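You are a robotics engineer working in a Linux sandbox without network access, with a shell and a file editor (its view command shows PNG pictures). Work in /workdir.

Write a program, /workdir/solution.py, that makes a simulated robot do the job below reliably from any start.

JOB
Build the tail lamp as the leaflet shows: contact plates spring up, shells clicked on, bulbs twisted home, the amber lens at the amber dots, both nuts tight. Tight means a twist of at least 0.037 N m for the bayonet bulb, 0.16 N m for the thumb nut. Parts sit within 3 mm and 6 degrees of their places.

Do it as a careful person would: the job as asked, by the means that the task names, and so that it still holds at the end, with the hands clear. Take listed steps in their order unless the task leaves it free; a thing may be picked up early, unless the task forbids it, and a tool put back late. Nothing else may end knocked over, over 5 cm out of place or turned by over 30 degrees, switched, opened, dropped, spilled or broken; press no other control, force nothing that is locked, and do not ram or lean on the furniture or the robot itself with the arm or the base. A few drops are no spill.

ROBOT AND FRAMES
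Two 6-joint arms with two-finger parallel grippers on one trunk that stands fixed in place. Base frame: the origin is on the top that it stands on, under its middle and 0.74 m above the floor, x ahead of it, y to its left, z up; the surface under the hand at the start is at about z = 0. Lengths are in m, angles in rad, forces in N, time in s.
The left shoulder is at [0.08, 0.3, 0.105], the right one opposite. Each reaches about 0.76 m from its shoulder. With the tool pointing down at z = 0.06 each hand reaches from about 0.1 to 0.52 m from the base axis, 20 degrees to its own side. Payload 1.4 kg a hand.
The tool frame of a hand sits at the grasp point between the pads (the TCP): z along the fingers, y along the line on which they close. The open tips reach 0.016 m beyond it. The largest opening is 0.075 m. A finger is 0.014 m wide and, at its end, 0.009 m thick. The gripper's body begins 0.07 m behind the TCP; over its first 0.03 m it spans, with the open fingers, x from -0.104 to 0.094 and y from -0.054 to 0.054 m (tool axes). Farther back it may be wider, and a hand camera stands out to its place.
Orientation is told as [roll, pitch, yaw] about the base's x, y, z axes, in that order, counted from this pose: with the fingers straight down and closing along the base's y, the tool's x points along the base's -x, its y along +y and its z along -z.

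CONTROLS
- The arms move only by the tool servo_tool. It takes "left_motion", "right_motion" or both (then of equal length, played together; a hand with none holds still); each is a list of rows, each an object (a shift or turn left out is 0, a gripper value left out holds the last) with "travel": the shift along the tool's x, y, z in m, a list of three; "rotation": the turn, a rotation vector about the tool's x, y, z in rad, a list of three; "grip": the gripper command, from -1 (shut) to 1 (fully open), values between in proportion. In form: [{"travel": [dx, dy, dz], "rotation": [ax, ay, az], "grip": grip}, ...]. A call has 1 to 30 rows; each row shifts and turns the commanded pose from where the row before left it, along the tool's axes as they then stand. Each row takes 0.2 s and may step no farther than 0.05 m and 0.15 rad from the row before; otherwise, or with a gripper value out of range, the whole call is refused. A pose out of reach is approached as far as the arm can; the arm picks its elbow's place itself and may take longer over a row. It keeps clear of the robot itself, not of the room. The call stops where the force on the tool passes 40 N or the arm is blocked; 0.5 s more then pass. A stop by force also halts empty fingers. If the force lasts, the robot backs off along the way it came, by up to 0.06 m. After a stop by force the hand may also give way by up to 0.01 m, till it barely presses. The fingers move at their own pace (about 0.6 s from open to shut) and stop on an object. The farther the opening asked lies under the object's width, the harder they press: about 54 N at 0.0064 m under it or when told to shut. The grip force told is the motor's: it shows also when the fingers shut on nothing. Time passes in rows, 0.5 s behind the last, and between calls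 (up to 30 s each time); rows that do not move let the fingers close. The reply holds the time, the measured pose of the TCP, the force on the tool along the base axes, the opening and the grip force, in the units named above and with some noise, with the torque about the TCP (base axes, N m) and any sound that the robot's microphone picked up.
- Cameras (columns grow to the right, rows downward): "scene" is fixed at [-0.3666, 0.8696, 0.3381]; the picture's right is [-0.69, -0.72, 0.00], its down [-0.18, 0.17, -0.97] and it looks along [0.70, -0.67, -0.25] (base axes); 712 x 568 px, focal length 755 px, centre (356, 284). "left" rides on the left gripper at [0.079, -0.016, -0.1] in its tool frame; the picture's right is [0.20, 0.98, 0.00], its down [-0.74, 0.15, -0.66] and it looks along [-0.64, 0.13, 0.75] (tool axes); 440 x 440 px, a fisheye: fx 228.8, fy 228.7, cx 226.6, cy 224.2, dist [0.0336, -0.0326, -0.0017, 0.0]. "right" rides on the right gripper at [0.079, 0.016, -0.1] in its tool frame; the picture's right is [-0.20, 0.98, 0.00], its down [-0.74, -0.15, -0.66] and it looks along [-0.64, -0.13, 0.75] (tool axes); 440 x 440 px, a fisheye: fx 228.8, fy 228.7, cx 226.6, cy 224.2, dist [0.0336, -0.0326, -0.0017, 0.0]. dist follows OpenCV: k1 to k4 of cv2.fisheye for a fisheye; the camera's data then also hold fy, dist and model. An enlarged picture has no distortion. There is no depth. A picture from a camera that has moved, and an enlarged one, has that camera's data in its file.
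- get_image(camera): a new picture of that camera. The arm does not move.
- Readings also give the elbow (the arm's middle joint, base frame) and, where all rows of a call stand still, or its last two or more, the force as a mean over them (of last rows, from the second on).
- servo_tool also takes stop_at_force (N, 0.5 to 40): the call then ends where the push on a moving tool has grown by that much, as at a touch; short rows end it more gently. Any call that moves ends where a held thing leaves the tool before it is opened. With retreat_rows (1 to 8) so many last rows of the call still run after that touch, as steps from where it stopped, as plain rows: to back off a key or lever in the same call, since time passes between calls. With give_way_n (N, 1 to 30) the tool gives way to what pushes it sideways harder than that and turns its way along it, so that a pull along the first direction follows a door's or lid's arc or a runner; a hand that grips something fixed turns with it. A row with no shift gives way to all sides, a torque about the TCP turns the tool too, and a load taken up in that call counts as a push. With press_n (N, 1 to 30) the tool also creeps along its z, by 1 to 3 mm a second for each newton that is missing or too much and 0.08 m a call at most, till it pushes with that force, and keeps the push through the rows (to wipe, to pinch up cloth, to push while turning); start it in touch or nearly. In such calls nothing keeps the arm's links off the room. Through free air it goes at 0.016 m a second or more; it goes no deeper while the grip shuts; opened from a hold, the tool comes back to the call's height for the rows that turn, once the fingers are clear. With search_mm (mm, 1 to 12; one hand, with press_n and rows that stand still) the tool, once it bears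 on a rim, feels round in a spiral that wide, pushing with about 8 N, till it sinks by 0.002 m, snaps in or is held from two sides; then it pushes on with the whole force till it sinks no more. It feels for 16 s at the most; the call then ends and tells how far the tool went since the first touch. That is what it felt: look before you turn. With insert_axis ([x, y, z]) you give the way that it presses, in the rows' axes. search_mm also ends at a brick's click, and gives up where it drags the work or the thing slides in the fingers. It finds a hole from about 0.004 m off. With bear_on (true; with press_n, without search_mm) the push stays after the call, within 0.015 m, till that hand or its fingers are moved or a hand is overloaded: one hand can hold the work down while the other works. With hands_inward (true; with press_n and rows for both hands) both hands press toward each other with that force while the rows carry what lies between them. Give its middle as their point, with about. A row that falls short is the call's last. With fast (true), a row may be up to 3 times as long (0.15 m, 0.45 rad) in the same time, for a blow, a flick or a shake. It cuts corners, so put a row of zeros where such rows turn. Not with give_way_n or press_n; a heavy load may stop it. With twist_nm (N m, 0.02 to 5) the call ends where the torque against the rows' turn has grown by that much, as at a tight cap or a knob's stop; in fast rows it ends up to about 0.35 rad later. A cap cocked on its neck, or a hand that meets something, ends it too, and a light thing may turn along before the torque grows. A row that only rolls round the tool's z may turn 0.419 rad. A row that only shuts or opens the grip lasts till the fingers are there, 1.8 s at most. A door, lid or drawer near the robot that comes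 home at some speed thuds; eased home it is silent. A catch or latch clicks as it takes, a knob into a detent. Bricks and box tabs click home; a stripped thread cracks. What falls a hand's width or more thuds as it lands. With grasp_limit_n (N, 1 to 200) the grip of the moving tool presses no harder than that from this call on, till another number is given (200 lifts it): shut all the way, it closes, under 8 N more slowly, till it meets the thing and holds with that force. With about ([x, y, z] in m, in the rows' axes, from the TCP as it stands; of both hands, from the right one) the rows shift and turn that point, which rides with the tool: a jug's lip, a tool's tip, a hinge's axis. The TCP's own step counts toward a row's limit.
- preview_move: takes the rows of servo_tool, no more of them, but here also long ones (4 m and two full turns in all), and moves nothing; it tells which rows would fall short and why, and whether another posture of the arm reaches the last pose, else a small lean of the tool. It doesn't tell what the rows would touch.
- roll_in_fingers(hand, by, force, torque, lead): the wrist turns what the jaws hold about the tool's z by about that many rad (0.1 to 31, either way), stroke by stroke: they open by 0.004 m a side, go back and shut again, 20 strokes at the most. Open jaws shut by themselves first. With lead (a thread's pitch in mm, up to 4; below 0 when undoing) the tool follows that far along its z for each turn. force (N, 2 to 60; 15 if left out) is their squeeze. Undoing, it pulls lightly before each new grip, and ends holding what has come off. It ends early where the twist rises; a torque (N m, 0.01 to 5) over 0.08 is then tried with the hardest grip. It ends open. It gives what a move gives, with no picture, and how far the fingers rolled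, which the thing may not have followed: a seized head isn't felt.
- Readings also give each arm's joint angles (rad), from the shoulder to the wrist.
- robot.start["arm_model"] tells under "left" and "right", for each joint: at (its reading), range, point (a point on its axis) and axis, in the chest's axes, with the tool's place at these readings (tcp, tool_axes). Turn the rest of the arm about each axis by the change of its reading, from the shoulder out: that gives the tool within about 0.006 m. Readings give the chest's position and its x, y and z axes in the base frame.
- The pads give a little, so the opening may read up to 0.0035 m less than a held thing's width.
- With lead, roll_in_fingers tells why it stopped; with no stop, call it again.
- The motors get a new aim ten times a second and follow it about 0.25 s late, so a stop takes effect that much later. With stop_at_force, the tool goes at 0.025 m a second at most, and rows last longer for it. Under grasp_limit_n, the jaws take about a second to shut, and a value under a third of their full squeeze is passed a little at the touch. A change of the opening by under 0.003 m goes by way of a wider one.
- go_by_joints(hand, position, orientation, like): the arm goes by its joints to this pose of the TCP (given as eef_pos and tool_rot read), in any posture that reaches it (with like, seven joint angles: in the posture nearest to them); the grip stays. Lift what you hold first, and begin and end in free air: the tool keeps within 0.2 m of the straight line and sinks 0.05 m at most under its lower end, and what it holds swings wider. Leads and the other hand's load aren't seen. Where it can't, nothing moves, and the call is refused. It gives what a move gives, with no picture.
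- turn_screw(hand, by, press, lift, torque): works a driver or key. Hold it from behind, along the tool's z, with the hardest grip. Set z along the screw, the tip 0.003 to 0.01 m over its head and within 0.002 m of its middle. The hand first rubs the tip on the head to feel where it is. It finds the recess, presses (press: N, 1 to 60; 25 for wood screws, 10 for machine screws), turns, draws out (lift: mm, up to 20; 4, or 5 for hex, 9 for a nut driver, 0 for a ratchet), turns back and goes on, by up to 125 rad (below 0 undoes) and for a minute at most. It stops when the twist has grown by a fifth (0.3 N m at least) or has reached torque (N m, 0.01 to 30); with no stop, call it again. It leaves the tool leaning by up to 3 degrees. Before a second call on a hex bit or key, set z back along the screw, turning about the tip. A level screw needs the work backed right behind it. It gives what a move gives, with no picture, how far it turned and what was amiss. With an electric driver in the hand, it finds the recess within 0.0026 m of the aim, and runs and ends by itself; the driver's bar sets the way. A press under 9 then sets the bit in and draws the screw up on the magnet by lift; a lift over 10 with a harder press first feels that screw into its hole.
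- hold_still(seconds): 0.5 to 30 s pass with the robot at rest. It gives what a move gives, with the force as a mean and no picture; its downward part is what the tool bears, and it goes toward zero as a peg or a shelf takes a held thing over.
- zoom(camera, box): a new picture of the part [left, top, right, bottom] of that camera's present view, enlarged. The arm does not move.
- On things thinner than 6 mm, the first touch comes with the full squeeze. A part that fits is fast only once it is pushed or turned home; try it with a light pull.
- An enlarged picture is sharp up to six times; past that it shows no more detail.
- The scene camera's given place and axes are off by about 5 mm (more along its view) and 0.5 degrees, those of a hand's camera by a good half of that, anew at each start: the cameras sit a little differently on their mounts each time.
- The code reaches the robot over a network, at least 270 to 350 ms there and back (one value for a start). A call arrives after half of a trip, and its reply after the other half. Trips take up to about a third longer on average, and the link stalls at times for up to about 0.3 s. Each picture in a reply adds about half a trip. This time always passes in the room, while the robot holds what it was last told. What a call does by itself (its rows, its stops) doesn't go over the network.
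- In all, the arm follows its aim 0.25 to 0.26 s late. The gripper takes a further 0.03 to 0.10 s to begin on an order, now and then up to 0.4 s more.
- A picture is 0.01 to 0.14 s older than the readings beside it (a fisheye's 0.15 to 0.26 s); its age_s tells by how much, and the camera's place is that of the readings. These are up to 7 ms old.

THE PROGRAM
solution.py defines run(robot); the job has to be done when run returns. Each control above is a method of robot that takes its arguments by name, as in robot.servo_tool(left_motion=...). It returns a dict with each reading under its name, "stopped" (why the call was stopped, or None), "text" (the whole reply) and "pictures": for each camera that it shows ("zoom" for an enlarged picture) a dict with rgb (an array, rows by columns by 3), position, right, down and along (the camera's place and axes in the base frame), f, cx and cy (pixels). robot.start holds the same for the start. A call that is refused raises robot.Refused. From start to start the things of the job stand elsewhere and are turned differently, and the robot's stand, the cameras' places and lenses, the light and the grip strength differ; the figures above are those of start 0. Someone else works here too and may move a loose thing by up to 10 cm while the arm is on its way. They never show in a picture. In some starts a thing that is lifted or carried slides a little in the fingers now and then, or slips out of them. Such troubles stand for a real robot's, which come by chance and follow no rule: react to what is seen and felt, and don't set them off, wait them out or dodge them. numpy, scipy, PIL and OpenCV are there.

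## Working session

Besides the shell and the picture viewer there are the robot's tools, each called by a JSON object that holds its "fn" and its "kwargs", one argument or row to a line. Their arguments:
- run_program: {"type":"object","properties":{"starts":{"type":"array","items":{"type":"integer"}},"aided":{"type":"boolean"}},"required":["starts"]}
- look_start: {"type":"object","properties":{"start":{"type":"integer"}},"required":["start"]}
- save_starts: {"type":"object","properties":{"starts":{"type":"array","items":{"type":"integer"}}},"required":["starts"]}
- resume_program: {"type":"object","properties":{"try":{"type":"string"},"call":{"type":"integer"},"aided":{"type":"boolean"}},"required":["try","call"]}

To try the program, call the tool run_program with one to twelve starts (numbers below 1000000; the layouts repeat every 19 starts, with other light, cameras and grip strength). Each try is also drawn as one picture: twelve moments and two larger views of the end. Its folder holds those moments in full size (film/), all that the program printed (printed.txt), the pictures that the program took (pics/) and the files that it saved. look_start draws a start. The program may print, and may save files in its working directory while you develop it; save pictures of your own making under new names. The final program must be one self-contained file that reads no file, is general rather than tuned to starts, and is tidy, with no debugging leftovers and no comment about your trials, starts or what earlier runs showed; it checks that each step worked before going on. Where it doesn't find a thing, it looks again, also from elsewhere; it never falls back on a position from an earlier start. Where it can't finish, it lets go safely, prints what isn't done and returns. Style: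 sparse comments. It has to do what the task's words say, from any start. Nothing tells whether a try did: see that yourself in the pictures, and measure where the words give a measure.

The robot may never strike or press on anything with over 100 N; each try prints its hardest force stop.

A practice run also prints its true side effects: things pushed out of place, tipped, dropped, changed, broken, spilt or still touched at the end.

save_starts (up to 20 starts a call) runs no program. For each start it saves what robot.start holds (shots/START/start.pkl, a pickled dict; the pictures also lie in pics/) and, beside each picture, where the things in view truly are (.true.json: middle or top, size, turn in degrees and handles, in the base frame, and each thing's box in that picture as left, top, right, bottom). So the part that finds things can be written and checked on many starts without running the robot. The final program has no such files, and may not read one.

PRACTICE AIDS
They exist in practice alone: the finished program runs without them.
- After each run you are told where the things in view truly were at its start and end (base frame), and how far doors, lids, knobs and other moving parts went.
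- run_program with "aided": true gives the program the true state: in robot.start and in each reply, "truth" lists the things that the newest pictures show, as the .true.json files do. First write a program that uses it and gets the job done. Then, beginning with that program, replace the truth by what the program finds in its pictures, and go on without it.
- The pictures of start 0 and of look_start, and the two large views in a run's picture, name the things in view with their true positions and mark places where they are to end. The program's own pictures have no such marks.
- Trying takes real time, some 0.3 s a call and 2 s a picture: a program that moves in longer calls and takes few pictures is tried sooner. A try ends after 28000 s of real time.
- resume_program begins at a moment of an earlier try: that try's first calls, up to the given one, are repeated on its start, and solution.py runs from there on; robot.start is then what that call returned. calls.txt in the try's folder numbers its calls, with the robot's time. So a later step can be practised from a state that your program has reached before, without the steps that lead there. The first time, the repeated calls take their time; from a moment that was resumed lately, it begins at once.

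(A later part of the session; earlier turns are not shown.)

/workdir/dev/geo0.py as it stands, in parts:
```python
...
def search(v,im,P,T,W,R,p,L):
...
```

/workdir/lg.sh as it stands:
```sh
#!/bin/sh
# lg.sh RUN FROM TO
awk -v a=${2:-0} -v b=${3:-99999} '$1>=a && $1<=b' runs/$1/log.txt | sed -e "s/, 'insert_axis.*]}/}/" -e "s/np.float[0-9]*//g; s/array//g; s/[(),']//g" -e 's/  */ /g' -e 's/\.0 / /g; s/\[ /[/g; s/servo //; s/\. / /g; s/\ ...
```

```bash
cd /workdir; W=150 ./lg.sh 023_start12 | grep -E '>>|##|FAILED' | grep -v 'stroke' | cut -c1-130 | head -150
```

```text
0 ## survey
46 ## examine contact plate [246.3 -65.8 3 ] 0.71
50 ## take contact plate [250.6 -63.1 3 ] tilt 0 right cost 0.8 lean 0 final
63 >> look contact_plate -66 r est [4.7 -0.3 31.7] tilt 1 toolx [-1 0.] true 5 -1 32 89 1
66 >> look contact_plate -66 r est [0.3 3.1 26.2] tilt 1 toolx [-1 0.] true 0 2 27 91 1
72 >> entered contact_plate -66 r est [-0.5 -0.4 18.4] tilt 0 toolx [-1 0.] true 0 -1 20 90 1
77 >> LEFT contact_plate -66 r est [-0.4 0.3 37.2] tilt 0 toolx [-1 0.] true 0 -1 20 90 0
77 ## examine contact plate [210.6 110.1 3 ] 0.90
81 ## take contact plate [213.9 109.1 5.4] tilt 0 right cost 0.3 lean 10 final
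95 >> look contact_plate 0 r est [-1.2 -0.7 35.4] tilt 0 toolx [-1 -0.2] true -1 -1 36 -75 1
98 >> look contact_plate 0 r est [0.1 0.5 23.4] tilt 2 toolx [-1 -0.2] true -1 0 25 -74 1
103 >> entered contact_plate 0 r est [-1.6 0.1 19.7] tilt 0 toolx [-1 -0.2] true -2 0 22 -75 3
108 >> LEFT contact_plate 0 r est [0.2 1.1 35.6] tilt 0 toolx [-1 -0.2] true 0 0 20 -74 0
108 ## examine contact plate [318.3 148.3 3 ] 0.70
112 ## take contact plate [319.9 149.5 5.3] tilt 0 left cost 1.2 lean 30 final
125 >> look contact_plate 66 l est [-1.9 -1.9 29.9] tilt 1 toolx [-0.6 0.6] true -2 -1 30 -135 0
128 >> look contact_plate 66 l est [1.1 -0.6 21.3] tilt 0 toolx [-0.6 0.6] true 0 1 22 -135 1
134 >> entered contact_plate 66 l est [-1.1 1.4 21.8] tilt 0 toolx [-0.6 0.6] true -1 3 23 -135 1
139 >> LEFT contact_plate 66 l est [-0.4 0.1 37 ] tilt 0 toolx [-0.6 0.6] true 0 1 20 -135 0
139 ## examine socket shell [381.9 23.9 16.9] 0.91
142 ## take socket shell [385.9 24 15.9] tilt 0 right cost 0.8 lean 0 final
156 >> look socket_shell -66 r est [2.9 1.5 47.3] tilt 1 toolx [-0 -1.] true 5 1 47 57 1
159 >> look socket_shell -66 r est [1.9 1.7 37 ] tilt 0 toolx [-0.1 -1 ] true 4 1 37 55 1
165 >> entered socket_shell -66 r est [-0.4 -0.6 18.1] tilt 1 toolx [-0.1 -1 ] true 1 0 18 56 2
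171 >> LEFT socket_shell -66 r est [0.4 2 50.1] tilt 0 toolx [-0 -1.] true 0 0 16 56 0
171 ## examine socket shell [382.2 137.6 16.9] 0.89
175 ## take socket shell [383.5 135.4 15.8] tilt 0 right cost 1.6 lean 30 final
189 >> look socket_shell 0 r est [0.4 -1.4 44 ] tilt 0 toolx [-0.5 -0.7] true 2 -1 43 64 1
192 >> look socket_shell 0 r est [0.4 0.3 37.2] tilt 0 toolx [-0.5 -0.7] true 1 1 37 65 1
195 >> STUCK socket_shell 0 r est [2.1 3.4 20.8] tilt 1 toolx [-0.5 -0.7] true 3 2 21 66 3
199 >> look socket_shell 0 r est [-2.1 -1.7 38.4] tilt 4 toolx [-0.5 -0.7] true 0 -1 37 66 4
205 >> entered socket_shell 0 r est [-1.2 1.6 14.6] tilt 1 toolx [-0.4 -0.7] true 0 0 16 66 1
210 >> LEFT socket_shell 0 r est [-0 0.3 50.1] tilt 1 toolx [-0.4 -0.7] true 0 0 16 66 0
210 ## examine socket shell [383.3 252.9 16.9] 0.88
214 ## take socket shell [386.8 252.9 15.7] tilt 0 left cost 1.6 lean 30 final
227 >> look socket_shell 66 l est [1.4 1.6 46.1] tilt 1 toolx [-0.6 0.6] true 1 1 47 -11 1
230 >> look socket_shell 66 l est [2.3 -1.7 38.5] tilt 0 toolx [-0.6 0.6] true 2 -1 39 -11 1
236 >> entered socket_shell 66 l est [0.5 0 13.6] tilt 1 toolx [-0.6 0.6] true 0 0 16 -11 1
241 >> LEFT socket_shell 66 l est [-1.9 -3.4 46.6] tilt 1 toolx [-0.6 0.6] true 0 0 16 -11 0
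241 ## examine bulb [214.7 -300.8 18.3] 1.00
247 ## take bulb [219.2 -299.2 15.6] tilt 0 right cost 0.7 lean 0 final
258 >> look bulb 66 r est [2.4 -6.5 67.1] tilt 1 toolx [0.8 -0.7] true 4 -5 64 131 1
261 >> look bulb 66 r est [1.2 0.3 51.2] tilt 0 toolx [0.8 -0.6] true 2 3 47 133 2
267 >> entered bulb 66 r est [-0.6 -0.4 38.7] tilt 0 toolx [0.8 -0.6] true 0 0 36 131 0
270 >> turned bulb 66 r est [-1.1 1.2 39.3] tilt 0 toolx [0.6 -0.8] true 0 0 37 117 1
272 >> turned bulb 66 r est [-1 0.7 39 ] tilt 0 toolx [0.4 -0.9] true 0 0 36 103 1
274 >> turned bulb 66 r est [-0.2 0.8 38.6] tilt 0 toolx [0.1 -1 ] true 0 -1 36 88 0
276 >> turned bulb 66 r est [-0.6 0.4 38.4] tilt 0 toolx [-0.1 -1 ] true 0 -1 36 74 0
278 >> turned bulb 66 r est [-0.9 0.6 37.9] tilt 0 toolx [-0.4 -0.9] true 0 -1 36 59 0
280 >> turned bulb 66 r est [-1.1 0.7 38.1] tilt 1 toolx [-0.6 -0.8] true 0 0 36 45 0
282 >> turned bulb 66 r est [0 0.6 38.2] tilt 0 toolx [-0.8 -0.7] true 1 0 36 42 1
284 >> turned bulb 66 r est [0.2 0.7 37.6] tilt 0 toolx [-0.9 -0.4] true 0 0 35 42 0
286 >> turned bulb 66 r est [-0.4 0.4 37.2] tilt 0 toolx [-1 -0.2] true 0 0 34 42 0
290 >> LEFT bulb 66 r est [0.3 2.2 69.5] tilt 0 toolx [-1 -0.2] true 0 0 34 42 0
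290 ## examine bulb [221.9 -453 18.3] 0.83
293 ## take bulb [224.1 -457.5 23.8] tilt 0 right cost 0.8 lean 0 final
306 >> look bulb 0 r est [0.6 -1.7 64.4] tilt 3 toolx [0.7 -0.7] true 3 -4 63 -26 4
309 >> look bulb 0 r est [1.7 1.3 51.5] tilt 2 toolx [0.7 -0.7] true 3 1 50 -25 1
315 >> entered bulb 0 r est [-1 -0.6 35.6] tilt 1 toolx [0.7 -0.7] true 0 0 36 -29 0
318 >> turned bulb 0 r est [-0.4 -0 35.6] tilt 1 toolx [0.5 -0.9] true 0 0 36 -43 0
320 >> turned bulb 0 r est [-0.7 -0.1 35.5] tilt 1 toolx [0.3 -1 ] true 0 0 36 -57 0
322 >> turned bulb 0 r est [-0.5 -0.3 35.6] tilt 1 toolx [0 -1.] true 0 0 36 -71 0
324 >> turned bulb 0 r est [-0.9 0.2 35.4] tilt 0 toolx [-0.2 -1 ] true 0 0 35 -85 0
326 >> turned bulb 0 r est [-1 -0.5 35.1] tilt 0 toolx [-0.4 -0.9] true 0 0 35 -99 0
328 >> turned bulb 0 r est [-0.5 -0.2 35.5] tilt 0 toolx [-0.6 -0.8] true 0 0 35 -112 1
330 >> turned bulb 0 r est [-0.1 -0.5 35.5] tilt 0 toolx [-0.8 -0.6] true 2 0 35 -118 2
332 >> turned bulb 0 r est [-0.8 -0.2 34.8] tilt 0 toolx [-0.9 -0.4] true 1 0 35 -118 1
334 >> turned bulb 0 r est [-1.6 -0.3 34.4] tilt 0 toolx [-1 -0.1] true 0 0 34 -119 0
338 >> LEFT bulb 0 r est [2.1 1.2 66.6] tilt 0 toolx [-1 -0.1] true 0 0 34 -118 0
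338 ## examine bulb [61.7 -474.6 18.3] 0.83
343 ## take bulb [55.5 -472.8 19 ] tilt 0 right cost 1.1 lean 0 final
356 >> look bulb -66 r est [-1.1 0.5 61.9] tilt 2 toolx [0.6 -0.8] true 1 -2 59 50 1
359 >> look bulb -66 r est [0.5 0.5 53.4] tilt 0 toolx [0.6 -0.8] true 3 -1 50 52 1
365 >> STUCK bulb -66 r est [1.4 -2.5 43 ] tilt 1 toolx [0.6 -0.8] true 1 -1 45 52 4
369 >> look bulb -66 r est [-2.8 3.7 55.5] tilt 1 toolx [0.6 -0.8] true 1 1 56 52 5
375 >> entered bulb -66 r est [1.4 -2.5 40.7] tilt 1 toolx [0.6 -0.8] true 2 -2 42 51 16
378 >> turned bulb -66 r est [1.4 -0.9 40.6] tilt 1 toolx [0.4 -0.9] true 2 -3 44 38 16
380 >> turned bulb -66 r est [0.4 -1.1 40.8] tilt 1 toolx [0.1 -1 ] true 2 -2 43 24 16
382 >> turned bulb -66 r est [0.2 -1.7 40.2] tilt 0 toolx [-0.1 -1 ] true 1 -1 43 10 16
384 >> turned bulb -66 r est [-0.4 -2 40.3] tilt 0 toolx [-0.3 -0.9] true 1 -1 43 -4 15
386 >> turned bulb -66 r est [-1 -2 40.3] tilt 0 toolx [-0.6 -0.8] true 0 -1 44 -19 15
388 >> turned bulb -66 r est [-1 -2.4 40.7] tilt 0 toolx [-0.7 -0.7] true 0 -1 44 -33 15
390 >> turned bulb -66 r est [-2.2 -2 39.8] tilt 1 toolx [-0.9 -0.5] true -1 0 43 -47 15
392 >> turned bulb -66 r est [-2.5 -2.3 39.3] tilt 0 toolx [-1 -0.2] true -1 -1 43 -61 15
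394 >> turned bulb -66 r est [-3.7 -1.4 38.8] tilt 1 toolx [-1 0.] true -2 0 42 -75 14
396 >> turned bulb -66 r est [-4.2 -1.8 38.2] tilt 1 toolx [-1 0.3] true -2 0 42 -89 14
398 >> turned bulb -66 r est [-4.8 -0.8 37.3] tilt 1 toolx [-0.9 0.5] true -3 1 41 -103 14
400 >> turned bulb -66 r est [-4.3 -0.4 37.4] tilt 1 toolx [-0.7 0.7] true -2 2 41 -117 14
402 >> turned bulb -66 r est [-4.1 0.4 37.4] tilt 1 toolx [-0.5 0.8] true -2 2 41 -131 13
404 >> turned bulb -66 r est [-3.8 0.6 36.3] tilt 1 toolx [-0.3 0.9] true -1 3 40 -146 13
406 >> turned bulb -66 r est [-4 1.7 36.9] tilt 1 toolx [-0.1 1 ] true -1 3 40 -160 14
408 >> turned bulb -66 r est [-2.7 2.2 37.6] tilt 1 toolx [0.2 1 ] true 0 3 41 -174 14
410 >> turned bulb -66 r est [-2.5 2.8 37.7] tilt 1 toolx [0.4 0.9] true 1 3 41 172 14
418 >> turned bulb -66 r est [-0.8 -0.6 38.2] tilt 0 toolx [0.4 -0.9] true 0 0 36 155 0
420 >> turned bulb -66 r est [-0.7 -2 38.1] tilt 0 toolx [0.2 -1 ] true 0 0 36 142 0
422 >> turned bulb -66 r est [-0.7 -2.1 37.9] tilt 1 toolx [-0.1 -1 ] true 0 0 36 128 1
424 >> turned bulb -66 r est [-1.1 -1.6 37.6] tilt 0 toolx [-0.3 -0.9] true 0 0 36 114 1
426 >> turned bulb -66 r est [-1.2 -1.9 37.4] tilt 0 toolx [-0.5 -0.8] true 0 0 36 100 1
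428 >> turned bulb -66 r est [-1 -1.5 37.2] tilt 0 toolx [-0.7 -0.7] true 1 0 35 87 1
430 >> turned bulb -66 r est [-1.2 -1.7 37.1] tilt 0 toolx [-0.9 -0.5] true 1 0 35 78 2
432 >> turned bulb -66 r est [-1.1 -1.4 37.5] tilt 0 toolx [-1 -0.3] true 1 0 35 78 3
434 >> turned bulb -66 r est [-0.5 -1.5 37.3] tilt 0 toolx [-1 -0.] true 0 0 35 78 0
438 >> LEFT bulb -66 r est [2.3 1.4 70.4] tilt 0 toolx [-1 0.] true 0 0 34 79 0
438 ## examine amber lens [476.9 -78.8 30.6] 0.78
441 ## take amber lens [485.8 -79.6 34.4] tilt 0 right cost 1.9 lean 30 final
454 >> look amber_lens 66 r est [-4.1 -3.1 79.9] tilt 2 toolx [-0.8 -0.2] true -3 -2 78 75 2
458 >> look amber_lens 66 r est [-1.6 -0.4 44.4] tilt 1 toolx [-0.9 -0.2] true 1 -1 42 75 2
464 >> entered amber_lens 66 r est [-0.4 -0.7 16.7] tilt 0 toolx [-0.8 -0.2] true 1 0 16 75 0
469 >> LEFT amber_lens 66 r est [-0.8 0.4 73.8] tilt 0 toolx [-0.8 -0.2] true 1 0 16 75 0
469 ## examine red lens [498.3 236.7 30.6] 0.50
473 ## take red lens [504.2 236 30.5] tilt 0 left cost 2.7 lean 43 final
486 >> look red_lens 0 l est [2.4 -0 86.5] tilt 0 toolx [-0.2 0.7] true 4 2 85 35 2
490 >> look red_lens 0 l est [-1.4 2 45.5] tilt 0 toolx [-0.2 0.7] true 0 2 44 33 2
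496 >> entered red_lens 0 l est [0.9 -2 16 ] tilt 1 toolx [-0.2 0.7] true 1 0 16 34 1
501 >> LEFT red_lens 0 l est [0.6 -3 75.2] tilt 1 toolx [-0.2 0.7] true 0 0 16 34 0
501 ## examine white lens [464.1 15.8 30.6] 0.78
504 ## take white lens [465.4 16.1 31.7] tilt 0 right cost 1.7 lean 20 final
519 >> look white_lens -66 r est [1.1 0.9 85.9] tilt 1 toolx [0.3 0.9] true 3 1 81 88 1
523 >> look white_lens -66 r est [0.9 -0.8 44.2] tilt 0 toolx [0.3 0.9] true 2 -1 38 86 1
529 >> STUCK white_lens -66 r est [-1.1 1.8 20.3] tilt 1 toolx [0.3 0.9] true 1 -1 16 86 2
533 >> look white_lens -66 r est [2.5 -3.1 43.3] tilt 1 toolx [0.3 0.9] true 3 -3 38 87 1
539 >> STUCK white_lens -66 r est [-1 2.2 20.7] tilt 1 toolx [0.3 0.9] true 1 -1 16 86 2
543 >> look white_lens -66 r est [1.9 -1.7 43.1] tilt 0 toolx [0.3 0.9] true 2 -3 38 87 1
548 >> entered white_lens -66 r est [-0.8 2.4 18.8] tilt 3 toolx [0.3 0.9] true 0 0 16 88 0
553 >> LEFT white_lens -66 r est [-5.4 -5 83.8] tilt 1 toolx [0.3 0.9] true 0 0 16 88 0
553 ## examine bezel [475.6 -552 23.2] 1.00
555 ## take bezel [476.5 -557.8 20.6] tilt 0 right cost 1.5 lean 10 final
568 >> look bezel 0 r est [-92 -11.5 91 ] tilt 1 toolx [-0 -1.] true
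572 >> look bezel 0 r est [-0.4 0.5 45.8] tilt 1 toolx [-0 -1.] true 0 0 28 90 8
578 >> STUCK bezel 0 r est [0.6 0 38.4] tilt 1 toolx [-0.1 -1 ] true 0 -2 22 89 8
582 >> look bezel 0 r est [-0.2 0.6 41 ] tilt 2 toolx [-0.1 -1 ] true 1 -1 23 89 8
588 >> entered bezel 0 r est [0.1 -0.4 26.7] tilt 0 toolx [-0.1 -1 ] true 0 0 23 89 1
593 >> LEFT bezel 0 r est [-4.7 1.7 53.6] tilt 1 toolx [-0.1 -1 ] true 0 0 23 89 0
593 ## examine thumb nut [391.4 -424.2 7.6] 0.88
596 ## take thumb nut [395.6 -429.2 5.2] tilt 0 right cost 1.1 lean 0 final
609 >> look thumb_nut 125 r est [0.7 -6.2 49.5] tilt 1 toolx [0.8 -0.5] true 3 -5 49 -157 3
612 >> look thumb_nut 125 r est [2.5 -0.6 39.5] tilt 1 toolx [0.8 -0.5] true 4 1 39 -156 4
618 >> STUCK thumb_nut 125 r est [1.4 1.5 35.9] tilt 0 toolx [0.8 -0.5] true 1 3 36 -156 4
622 >> look thumb_nut 125 r est [-2 -0.9 40 ] tilt 0 toolx [0.8 -0.5] true -1 1 39 -156 4
628 >> entered thumb_nut 125 r est [-0.4 -1.6 35.4] tilt 0 toolx [0.8 -0.5] true 0 0 36 -157 4
631 >> turned thumb_nut 125 r est [1.4 2.6 36 ] tilt 1 toolx [0.2 -1 ] true 0 2 37 157 1
641 >> turned thumb_nut 125 r est [3 1.9 35.7] tilt 1 toolx [0.2 -1 ] true 10 -14 28 36 0
651 ## examine thumb nut [368.6 -89.6 7.6] 1.00
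660 ## examine thumb nut [297.5 -493.5 7.6] 0.91
663 ## take thumb nut [300.7 -497.6 5.8] tilt 0 right cost 1.1 lean 0 final
676 >> look thumb_nut 125 r est [4.2 -3.4 49.4] tilt 0 toolx [0.8 -0.6] true 7 -2 50 14 3
679 >> look thumb_nut 125 r est [0.2 -0.9 38.7] tilt 0 toolx [0.8 -0.5] true 2 1 38 15 4
685 >> entered thumb_nut 125 r est [-1 0.5 32.4] tilt 0 toolx [0.8 -0.5] true 0 0 34 15 0
688 >> turned thumb_nut 125 r est [0.2 2.1 33 ] tilt 1 toolx [0.2 -1 ] true -1 0 34 -31 0
691 >> turned thumb_nut 125 r est [7.5 4.3 32.9] tilt 2 toolx [-1 -0.2] true 0 0 34 -104 0
```

View /workdir/runs/023_start7/film.png

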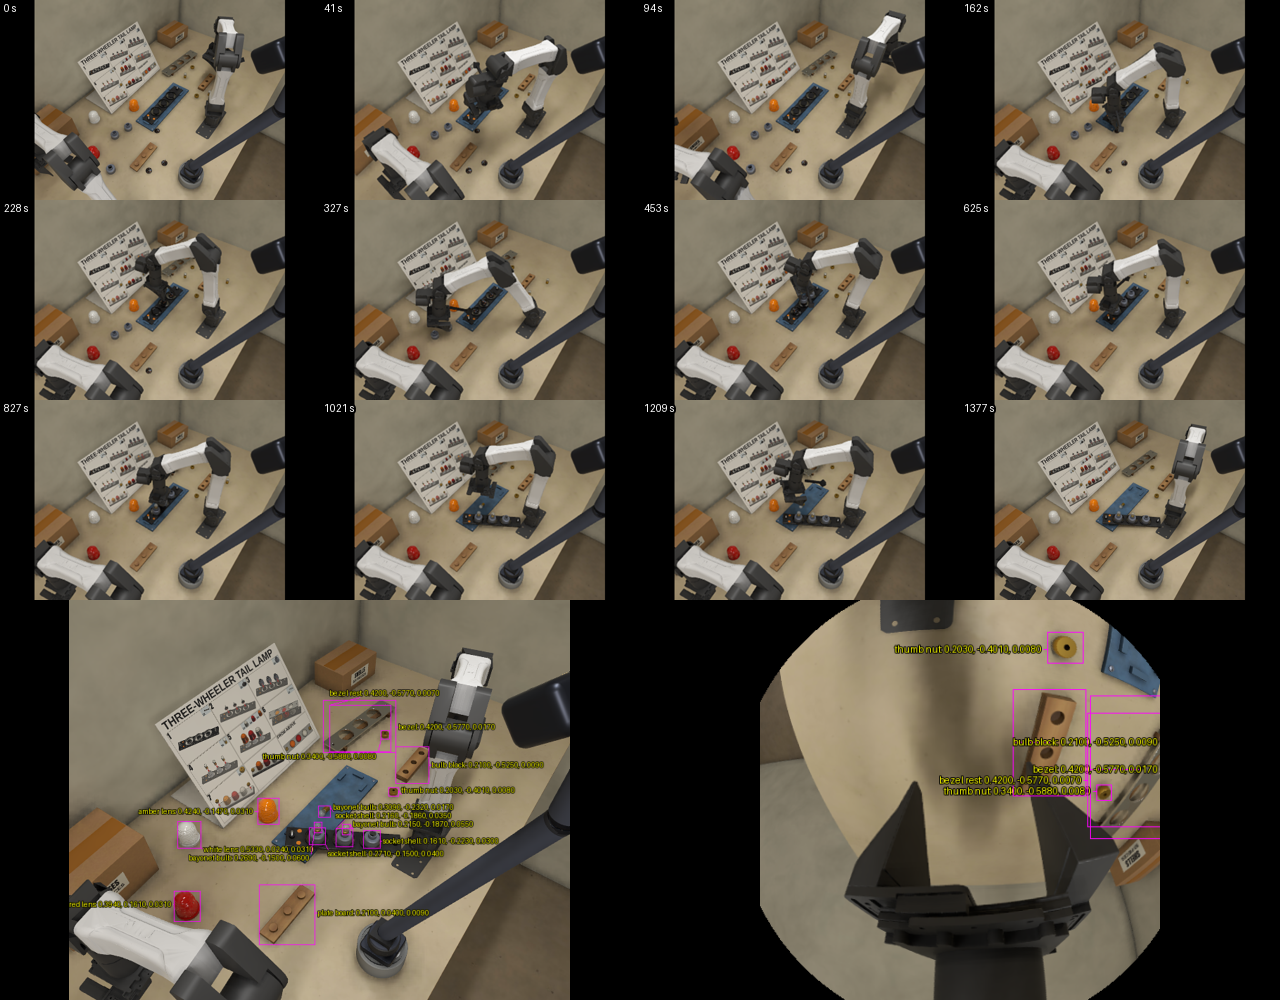

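```bash
cd /workdir; W=150 ./lg.sh 023_start7 | grep -E '>>|##|FAILED' | grep -v -E 'stroke|turned|look|examine' | cut -c1-120 | head -60
```

```text
0 ## survey
56 ## take contact plate [255.5 -91.2 2.4] tilt 0 right cost 2.2 lean 0 final
77 >> entered contact_plate -66 r est [-2.2 0.1 20 ] tilt 0 toolx [-1 0.2] true -3 0 22 76 1
82 >> LEFT contact_plate -66 r est [0.2 -0.2 36 ] tilt 0 toolx [-1 0.2] true 0 0 20 75 0
85 ## take contact plate [130.2 24.2 5 ] tilt 0 right cost 0.2 lean 0 final
106 >> entered contact_plate 0 r est [-0.6 -0.4 18.1] tilt 0 toolx [-1 -0.] true -1 0 20 90 0
111 >> LEFT contact_plate 0 r est [1.3 -0.1 35.6] tilt 0 toolx [-1 -0.] true -1 0 20 90 0
115 ## take contact plate [163.4 78.8 1.1] tilt 0 right cost 0.3 lean 0 final
139 >> entered contact_plate 66 r est [-0.3 -0.3 17.6] tilt 0 toolx [-1 -0.3] true 0 0 20 -76 0
144 >> LEFT contact_plate 66 r est [0.7 -0.2 34.6] tilt 0 toolx [-1 -0.3] true -1 0 20 -76 0
147 ## take socket shell [378.1 -22 18.5] tilt 0 right cost 0.6 lean 10 final
166 >> STUCK socket_shell -66 r est [-1.6 0.6 21.7] tilt 0 toolx [-1 -0.] true 0 0 19 32 1
176 >> STUCK socket_shell -66 r est [-3.8 0.1 21.5] tilt 1 toolx [-1 -0.] true -3 -1 23 32 1
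186 >> entered socket_shell -66 r est [-0.4 0.1 15.4] tilt 0 toolx [-1 -0.] true 0 0 16 32 0
191 >> LEFT socket_shell -66 r est [-0.2 0.3 51.9] tilt 0 toolx [-1 -0.] true 0 0 16 32 0
195 ## take socket shell [396 52.3 15.9] tilt 0 right cost 1 lean 20 final
217 >> STUCK socket_shell 0 r est [-2.8 -1 21.6] tilt 0 toolx [-0.8 0.5] true -2 0 23 133 1
225 >> STUCK socket_shell 0 r est [-2.5 -1.3 21.5] tilt 0 toolx [-0.8 0.5] true -2 -1 23 133 0
235 >> entered socket_shell 0 r est [-0.2 -0.5 14.9] tilt 1 toolx [-0.8 0.5] true 0 0 16 134 0
240 >> LEFT socket_shell 0 r est [-0.5 -0.5 50.1] tilt 1 toolx [-0.8 0.5] true 0 0 16 134 0
244 ## take socket shell [286.1 182.6 14.4] tilt 0 right cost 1.5 lean 30 final
267 >> entered socket_shell 66 r est [-0.6 0.5 15 ] tilt 0 toolx [-0.8 -0.2] true 0 0 16 94 0
272 >> LEFT socket_shell 66 r est [0.7 0.3 55.9] tilt 0 toolx [-0.8 -0.2] true 0 0 16 94 0
275 ## take bulb [171.2 -448.8 17.8] tilt 0 right cost 1 lean 0 final
295 >> entered bulb 66 r est [-3.4 -1.3 40.7] tilt 1 toolx [0.8 -0.6] true 0 0 43 122 3
358 >> LEFT bulb 66 r est [3.9 1.7 68.5] tilt 0 toolx [-1 -0.3] true 0 0 34 153 0
361 ## take bulb [350.8 -488.8 18.1] tilt 0 right cost 0.8 lean 0 final
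381 >> entered bulb 0 r est [-2.4 -1.7 33.4] tilt 1 toolx [0.6 -0.8] true 0 0 36 20 0
462 FAILED in run the bulb does not get tight
463 FAILED in put_down the right hand did not get where it was sent
469 ## take bulb [131.2 -591 19.5] tilt 0 right cost 0.8 lean 0 final
491 >> entered bulb 0 r est [-2.2 -2 25.5] tilt 0 toolx [0.6 -0.8] true -2 -1 36 -126 4
572 FAILED in run the bulb does not get tight
581 FAILED in advance the bulb cannot be reached
584 FAILED in advance the bulb cannot be reached
587 FAILED in advance the bulb cannot be reached
596 FAILED in advance the bulb cannot be reached
599 FAILED in advance the bulb cannot be reached
607 FAILED in advance the bulb cannot be reached
610 FAILED in advance the bulb cannot be reached
618 FAILED in advance the bulb cannot be reached
621 FAILED in advance the bulb cannot be reached
629 FAILED in advance the bulb cannot be reached
632 FAILED in advance the bulb cannot be reached
640 FAILED in advance the bulb cannot be reached
643 FAILED in advance the bulb cannot be reached
651 FAILED in advance the bulb cannot be reached
654 FAILED in advance the bulb cannot be reached
663 FAILED in advance the bulb cannot be reached
666 FAILED in advance the bulb cannot be reached
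674 FAILED in advance the bulb cannot be reached
677 FAILED in advance the bulb cannot be reached
```

```bash
cd /workdir; for r in 3 6; do echo $r; W=150 ./lg.sh 023_start$r | grep -E '>>|##|FAILED' | grep -v -E 'stroke|turned|look|examine' | sed 's/toolx.*true/true/' | cut -c1-110 | head -70; done
```

```text
3
0 ## survey
50 ## take contact plate [199.7 335.7 -2.4] tilt 0 left cost 0.2 lean 0 final
71 >> STUCK contact_plate -66 l est [-1.3 1.2 22.1] tilt 0 true -2 2 23 44 1
79 >> STUCK contact_plate -66 l est [-0.6 1.3 22.5] tilt 0 true -1 2 23 44 2
89 >> entered contact_plate -66 l est [0.2 -0.2 19.7] tilt 0 true 0 1 20 44 2
94 >> LEFT contact_plate -66 l est [2 -1.4 40.8] tilt 0 true 0 0 20 44 0
97 ## take contact plate [218.4 460.7 0.3] tilt 0 left cost 0.3 lean 0 final
117 >> entered contact_plate 66 l est [0 -0.3 17.8] tilt 0 true 0 0 20 75 2
122 >> LEFT contact_plate 66 l est [1.7 -1.4 39.7] tilt 0 true 1 0 20 74 0
139 ## take contact plate [202.6 525.2 1.3] tilt 0 left cost 1.4 lean 10 final
160 >> entered contact_plate 0 l est [-1.2 1.2 20.6] tilt 0 true -2 3 23 61 1
165 >> LEFT contact_plate 0 l est [0.1 1 39.9] tilt 0 true -1 1 19 58 8
168 ## take socket shell [309.6 393.7 14.1] tilt 0 left cost 0.5 lean 0 final
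190 >> STUCK socket_shell -66 l est [-1.1 1.7 21.2] tilt 0 true -1 2 22 77 2
198 >> STUCK socket_shell -66 l est [-2.3 2.1 20.9] tilt 0 true -2 3 21 77 3
208 >> entered socket_shell -66 l est [-1.1 -0 15.5] tilt 1 true 0 0 16 78 0
213 >> LEFT socket_shell -66 l est [1.9 -2.3 52.4] tilt 0 true 0 0 16 78 0
216 ## take socket shell [284.6 453.8 15 ] tilt 0 left cost 0.5 lean 0 final
218 FAILED in take the socket shell is not where it was
222 ## take socket shell [211.4 399.6 13.2] tilt 0 left cost 0.6 lean 0 final
239 >> STUCK socket_shell 0 l est [1 1.3 21.2] tilt 0 true 1 2 22 -32 1
248 >> STUCK socket_shell 0 l est [-2.2 1.6 21.2] tilt 1 true -2 2 23 -33 1
258 >> entered socket_shell 0 l est [-1.4 -1.9 14.1] tilt 3 true 0 0 16 -34 0
263 >> LEFT socket_shell 0 l est [2.6 -3.9 49.6] tilt 3 true 0 0 16 -34 0
266 ## take socket shell [259.1 536 16.4] tilt 0 left cost 0.5 lean 0 final
287 >> STUCK socket_shell 66 l est [-3.1 1.5 20.5] tilt 1 true -3 3 21 78 3
297 >> entered socket_shell 66 l est [-2.2 2.4 18.4] tilt 1 true -1 3 18 79 7
304 >> LEFT socket_shell 66 l est [2.4 -0.9 50.4] tilt 0 true 0 0 16 79 0
307 ## take bulb [173.6 -24.7 19.1] tilt 0 left cost 1 lean 0 final
330 >> entered bulb 66 l est [-2.9 -0.9 37.8] tilt 1 true 0 0 36 63 0
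353 >> LEFT bulb 66 l est [-0.2 -0.3 67.6] tilt 0 true 0 0 34 -27 0
357 ## take bulb [296.4 -78.7 20.3] tilt 0 left cost 1.3 lean 0 final
378 >> entered bulb 0 l est [-1.6 -1.9 38.2] tilt 1 true 0 0 36 -55 0
401 >> LEFT bulb 0 l est [0.8 -0.4 68.4] tilt 0 true 0 0 34 -145 0
405 ## take bulb [258.2 -240.2 21.4] tilt 0 right cost 3.6 lean 0 final
426 >> entered bulb -66 r est [-1.1 2.1 36 ] tilt 1 true 0 0 36 -148 0
456 >> LEFT bulb -66 r est [-0 -0.4 66.1] tilt 0 true 0 0 34 122 0
460 ## take amber lens [368.3 320.1 30.7] tilt 0 left cost 0.8 lean 10 final
482 >> entered amber_lens 66 l est [-1.1 -0.4 16.9] tilt 0 true 1 1 16 -132 1
487 >> LEFT amber_lens 66 l est [-0.5 -1 76.5] tilt 0 true 0 1 16 -131 0
490 ## take red lens [371.9 519.9 31.2] tilt 0 left cost 0.8 lean 0 final
514 >> entered red_lens 0 l est [0.4 -1 18.1] tilt 0 true 2 0 16 -20 2
519 >> LEFT red_lens 0 l est [0.7 0.2 80.4] tilt 0 true 1 0 16 -20 0
522 ## take white lens [418.5 415.8 31.8] tilt 0 left cost 0.9 lean 0 final
544 >> STUCK white_lens -66 l est [0.9 -0.9 19.2] tilt 1 true 1 0 16 139 1
554 >> entered white_lens -66 l est [0.5 -0.9 18.8] tilt 1 true 0 -1 16 139 1
559 >> LEFT white_lens -66 l est [1.8 -0.1 78.9] tilt 0 true 0 -1 16 139 0
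562 ## take bezel [397.4 -121.4 18.2] tilt 0 right cost 1.9 lean 20 final
585 >> STUCK bezel 0 r est [2 1.8 40 ] tilt 0 true 1 -2 22 -91 11
595 >> STUCK bezel 0 r est [1.6 0 39.3] tilt 0 true 1 -3 22 -91 11
605 >> STUCK bezel 0 r est [0.8 0.8 37.2] tilt 1 true 2 -2 22 -92 11
614 >> STUCK bezel 0 r est [4.6 -0.7 39.1] tilt 3 true 3 -3 20 -92 12
616 FAILED in run the bezel does not go into its place
6
0 ## survey
48 ## take contact plate [122.9 475.3 3.4] tilt 0 left cost 0.2 lean 0 final
67 >> entered contact_plate -66 l est [-0.8 -0.8 19.7] tilt 0 true 0 1 20 -120 1
72 >> LEFT contact_plate -66 l est [1.2 -1.3 36.7] tilt 0 true 0 0 20 -119 0
75 ## take contact plate [119.5 564.9 5.4] tilt 0 left cost 0.2 lean 0 final
96 >> entered contact_plate 0 l est [-0.6 0 18.8] tilt 0 true 0 1 20 -105 1
101 >> LEFT contact_plate 0 l est [0.9 -0.8 35.5] tilt 0 true 0 0 20 -105 0
104 ## survey
156 ## take contact plate [142.1 408.9 -0.7] tilt 0 left cost 1 lean 20 final
178 >> entered contact_plate 66 l est [-1.1 1.4 20.1] tilt 1 true -1 0 20 14 5
183 >> LEFT contact_plate 66 l est [1.7 -1.4 37 ] tilt 1 true -1 0 20 14 0
186 ## take socket shell [349.6 435.9 17.6] tilt 0 left cost 0.5 lean 0 final
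205 >> entered socket_shell -66 l est [-0.6 -0.9 15 ] tilt 0 true 0 0 16 149 0
210 >> LEFT socket_shell -66 l est [-0.7 -1.4 49.5] tilt 0 true 0 0 16 149 0
213 ## take socket shell [341.8 545.4 17.4] tilt 0 left cost 0.6 lean 0 final
233 >> entered socket_shell 0 l est [-1.1 -0.4 14.7] tilt 0 true 0 0 16 111 0
238 >> LEFT socket_shell 0 l est [0.8 -0.5 49.4] tilt 0 true 0 0 16 111 0
241 ## take socket shell [313.1 629.1 18.7] tilt 0 left cost 0.6 lean 10 final
261 >> entered socket_shell 66 l est [-1.5 -0.1 15.7] tilt 0 true 0 0 16 -155 0
266 >> LEFT socket_shell 66 l est [-0.6 -0.5 54.4] tilt 0 true 0 0 16 -155 0
269 ## take bulb [255.8 73.4 18.1] tilt 0 left cost 1.2 lean 0 final
291 >> entered bulb 66 l est [-2.2 -2.5 39.7] tilt 0 true 0 0 36 -63 0
314 >> LEFT bulb 66 l est [1.1 0.8 69.5] tilt 0 true 0 0 34 -154 0
317 ## take bulb [102.2 42.8 20.1] tilt 0 left cost 0.8 lean 0 final
339 >> entered bulb 0 l est [-1.6 -2.3 40.3] tilt 1 true 0 0 36 144 0
362 >> LEFT bulb 0 l est [1.5 -1.4 69.6] tilt 0 true 0 0 34 54 0
365 ## take bulb [148.4 -37.1 19.9] tilt 0 left cost 1.2 lean 0 final
387 >> entered bulb -66 l est [-2.9 -1.6 38.5] tilt 0 true 0 0 36 -20 0
410 >> LEFT bulb -66 l est [-1 0.1 66.5] tilt 0 true 0 0 34 -111 0
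413 ## take amber lens [429.7 323.7 33.4] tilt 0 left cost 1.7 lean 30 final
435 >> entered amber_lens 66 l est [-1.5 -0.6 17.3] tilt 0 true 1 1 16 -95 1
440 >> LEFT amber_lens 66 l est [0.8 -0.6 78.9] tilt 1 true 1 0 16 -95 0
443 ## take red lens [336.7 703.1 35.6] tilt 0 left cost 1.3 lean 20 final
466 >> entered red_lens 0 l est [-0.3 -0.3 17.6] tilt 0 true 1 0 16 -74 1
471 >> LEFT red_lens 0 l est [-2.1 0.5 79 ] tilt 0 true 0 0 16 -74 0
474 ## take white lens [425.5 502.6 35 ] tilt 0 left cost 0.8 lean 10 final
496 >> entered white_lens -66 l est [-1.1 -0.2 17.8] tilt 0 true 1 0 16 -64 2
501 >> LEFT white_lens -66 l est [-0.5 -0.5 76.8] tilt 0 true 0 0 16 -64 0
504 ## take bezel [409.4 -126.4 15.7] tilt 0 left cost 2.3 lean 20 final
527 >> entered bezel 0 l est [-0.3 0.3 27.2] tilt 0 true 0 0 23 -90 1
532 >> LEFT bezel 0 l est [1.6 0.2 53.9] tilt 0 true 0 0 23 -90 0
535 FAILED in advance the thumb nut cannot be reached
538 FAILED in advance the thumb nut cannot be reached
541 FAILED in advance the thumb nut cannot be reached
544 FAILED in advance the thumb nut cannot be reached
547 FAILED in advance the thumb nut cannot be reached
550 ## take thumb nut [289.7 -15 3.4] tilt 0 left cost 1.2 lean 0 final
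572 >> entered thumb_nut 125 l est [-1.1 -1.1 34.4] tilt 0 true 2 0 36 151 4
592 ## take thumb nut [310.5 401 7.9] tilt 180 left cost 19.9 lean 132 to [199.7 163.6 11.8] 90
611 ## take thumb nut [206.5 208.7 4.4] tilt 179 left cost 24 lean 180 to [201 171.1 15.2] 179
631 ## take thumb nut [203.2 170.3 6.1] tilt 180 left cost 23.3 lean 180 to [201 171 15.2] 179
651 ## take thumb nut [203.3 172.5 5.9] tilt 180 left cost 23.4 lean 180 to [201 171 15.1] 179
671 ## take thumb nut [204.2 170.6 5.4] tilt 180 left cost 23.5 lean 180 to [201 171 15.2] 179
691 ## take thumb nut [203.3 172.1 6 ] tilt 180 left cost 23 lean 180 to [201 171 15.1] 179
711 ## take thumb nut [204 172.2 5.9] tilt 180 left cost 23.1 lean 180 to [201 171 15.1] 179
729 ## take thumb nut [203.9 172.3 5.8] tilt 180 left cost 23.1 lean 180 to [201 171 15.2] 179
739 FAILED in take the thumb nut is not in the hand
750 ## take thumb nut [198 177.8 4.4] tilt 180 right cost 24 lean 180 to [198 63 15.1] 179
757 FAILED in take the right hand did not get where it was sent
```

```bash
cd /workdir; cat > dev/strokes.py <<'EOF'
import sys,re
for run in sys.argv[2:]:
    L=open(f'runs/{run}/log.txt').read().split('\n');cur=None;row=[]
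    kind=None
    for i,l in enumerate(L):
        if '>> entered' in l: 
            kind=l.split()[3]
            if kind==sys.argv[1]: print();print(run,l.split()[0],l.split()[4],l.split()[5],end=': ')
        m=re.search(r'>> stroke (\S+)\.\.(\S+) Tz (\S+) t6 (\S+) lag (\S+)',l)
        if m and kind==sys.argv[1]:
            yaw=L[i+1].split()[-2] if 'turned' in L[i+1] and 'true ' in L[i+1] and len(L[i+1].split('true')[1].split())>3 else '-'
            if float(m[2])<float(m[1]): print('|',end=' ');continue
            print('%s/%d/%d/%s'%(yaw,round(float(m[3])*100),round(float(m[4])*100),m[5].lstrip('-')),end=' ')
EOF
echo "yaw/Tz*100/t6*100/lag"; python3 dev/strokes.py bulb 023_start12 023_start3 023_start6 023_start7;  python3 dev/strokes.py thumb_nut 023_start12 023_start6
```

```text
yaw/Tz*100/t6*100/lag

023_start12 267 66 r: 117.0/7/-25/1.7 103.0/4/-24/1.4 88.0/1/-26/1.8 74.0/5/-17/1.8 59.0/8/-5/1.9 45.0/10/1/2.2 42.0/21/18/3.0 42.0/16/21/2.6 42.0/23/23/2.5 
023_start12 315 0 r: -43.0/5/-21/1.8 -57.0/6/-24/1.8 -71.0/6/-19/1.7 -85.0/4/-11/1.8 -99.0/8/-5/1.7 -112.0/8/-6/2.0 -118.0/19/16/2.8 -118.0/14/19/2.5 -119.0/21/20/2.3 
023_start12 375 -66 r: 38.0/7/-16/2.1 24.0/3/-22/2.0 10.0/2/-22/1.9 -4.0/5/-17/1.8 -19.0/4/-14/1.8 -33.0/3/-9/1.8 -47.0/5/-6/1.9 -61.0/3/-4/1.8 -75.0/9/7/1.7 -89.0/5/-6/1.8 -103.0/6/-6/1.8 -117.0/6/-13/1.9 -131.0/4/-17/2.0 -146.0/5/-14/1.8 -160.0/2/-19/2.1 -174.0/2/-17/2.1 172.0/8/-9/2.0 | 155.0/5/-15/1.9 142.0/5/-20/2.0 128.0/1/-21/2.0 114.0/3/-19/2.0 100.0/8/-15/2.0 87.0/10/8/2.2 78.0/15/10/2.5 78.0/17/14/2.8 78.0/17/16/2.0 
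023_start3 330 66 l: 49.0/4/-11/1.7 35.0/5/-10/1.7 20.0/7/-12/1.9 5.0/4/-12/1.7 -9.0/8/-5/1.9 -23.0/7/-3/2.0 -27.0/13/8/1.8 -27.0/16/10/1.4 -27.0/20/22/2.5 
023_start3 378 0 l: -69.0/1/-18/1.8 -83.0/5/-15/1.9 -97.0/3/-16/2.1 -111.0/9/-5/2.1 -126.0/8/-6/2.1 -140.0/11/-1/2.0 -146.0/14/11/2.5 -146.0/17/19/2.3 -146.0/13/18/2.6 
023_start3 426 -66 r: -160.0/1/-23/1.0 -172.0/5/-22/1.0 176.0/5/-26/1.1 164.0/5/-27/1.0 152.0/6/-24/1.0 | 140.0/7/-19/1.2 128.0/9/-21/1.4 122.0/18/-17/1.9 122.0/20/-8/2.0 122.0/19/-12/1.7 
023_start6 291 66 l: -77.0/6/-20/1.3 -91.0/1/-16/2.0 -105.0/6/-12/2.0 -118.0/7/-10/2.1 -133.0/3/-3/1.5 -146.0/5/-3/2.1 -153.0/12/13/1.7 -154.0/18/19/3.0 -154.0/13/17/2.5 
023_start6 339 0 l: 130.0/2/-14/1.4 116.0/4/-15/2.1 102.0/8/-10/2.2 88.0/8/-11/2.1 74.0/8/-7/2.0 60.0/11/3/2.1 54.0/20/20/3.0 54.0/15/17/2.7 54.0/18/19/3.0 
023_start6 387 -66 l: -34.0/7/-12/2.1 -48.0/3/-18/2.0 -61.0/1/-19/2.1 -75.0/4/-16/2.1 -90.0/8/-12/2.1 -103.0/7/-5/2.2 -111.0/17/10/2.6 -111.0/23/23/3.0 -111.0/15/21/2.9 
023_start7 295 66 r: 109.0/6/-16/1.7 94.0/1/-23/1.7 81.0/4/-2/1.0 67.0/6/-14/2.0 52.0/3/-8/1.7 39.0/6/-10/1.9 24.0/2/-2/1.7 10.0/7/6/1.9 -4.0/9/10/1.8 -18.0/2/-5/2.0 -32.0/1/-15/1.5 -46.0/6/-4/1.8 -60.0/5/-11/2.0 -75.0/7/-9/2.2 -89.0/7/-14/1.9 -103.0/6/-13/2.1 -117.0/8/-11/2.1 | -127.0/5/-20/1.8 -141.0/5/-20/1.7 -155.0/8/-15/1.9 -169.0/3/-18/2.1 177.0/5/-15/1.8 163.0/9/-6/2.0 153.0/20/9/2.6 153.0/20/19/2.8 153.0/22/19/1.9 
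023_start7 381 0 r: 8.0/13/-15/2.4 -4.0/15/-10/2.5 -19.0/11/-9/2.4 -32.0/13/-8/2.7 -46.0/21/8/2.6 -59.0/17/6/2.8 -71.0/22/15/2.9 -71.0/18/11/2.8 -71.0/17/13/3.0 -71.0/21/18/3.2 -71.0/18/10/3.0 -71.0/21/7/3.2 -71.0/21/7/2.8 -71.0/19/3/3.3 -70.0/14/-1/2.9 -71.0/26/13/2.8 -70.0/13/-5/2.2 | -71.0/26/6/3.1 -71.0/20/-5/2.8 -71.0/25/3/3.1 -71.0/22/2/2.7 -71.0/28/13/3.0 -71.0/22/11/3.0 -71.0/23/13/2.8 -71.0/24/15/2.6 -71.0/23/24/2.8 -71.0/20/10/3.1 -71.0/20/9/2.9 -71.0/26/17/3.3 -71.0/14/2/2.9 -71.0/27/8/3.4 -70.0/16/4/3.1 -71.0/26/7/3.5 -70.0/14/-3/3.1 | 
023_start7 491 0 r: -126.0/7/-11/1.9 -126.0/3/-15/2.0 -126.0/5/-11/1.9 -126.0/5/-13/2.1 -126.0/2/-12/1.8 -126.0/4/-7/2.0 -126.0/8/1/1.9 -126.0/5/1/2.1 -126.0/5/3/1.9 -126.0/7/-2/1.9 -126.0/4/-5/1.9 -126.0/10/-4/2.1 -126.0/8/-11/2.2 -126.0/6/-11/2.1 -126.0/9/-7/2.0 -126.0/4/-13/2.1 -126.0/7/-7/2.0 | -126.0/1/-18/2.0 -126.0/3/-14/2.0 -126.0/9/-14/1.9 -126.0/6/-15/2.1 -126.0/2/-14/2.0 -126.0/4/-12/1.9 -126.0/5/-2/1.7 -126.0/4/2/1.8 -126.0/11/12/1.8 -126.0/6/-1/1.9 -126.0/9/-3/2.0 -126.0/11/-5/1.8 -126.0/6/-13/2.0 -126.0/7/-17/2.0 -126.0/6/-13/1.9 -126.0/4/-18/2.2 -126.0/6/-14/1.9 | 
023_start12 628 125 r: 157.0/4/-27/2.0 -/1/-11/1.6 -/6/-5/1.9 -/8/-5/1.3 | 36.0/6/-16/1.8 -/6/-4/1.9 -/7/-6/1.8 -/2/-24/1.8 | 
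023_start12 685 125 r: -31.0/4/-20/2.0 -/7/0/2.1 -104.0/28/20/2.6 
023_start6 572 125 l: 103.0/5/-13/1.8 -/3/-3/1.7 -/4/-2/1.9 -41.0/28/1/2.3 -90.0/18/-8/1.7 | 
```

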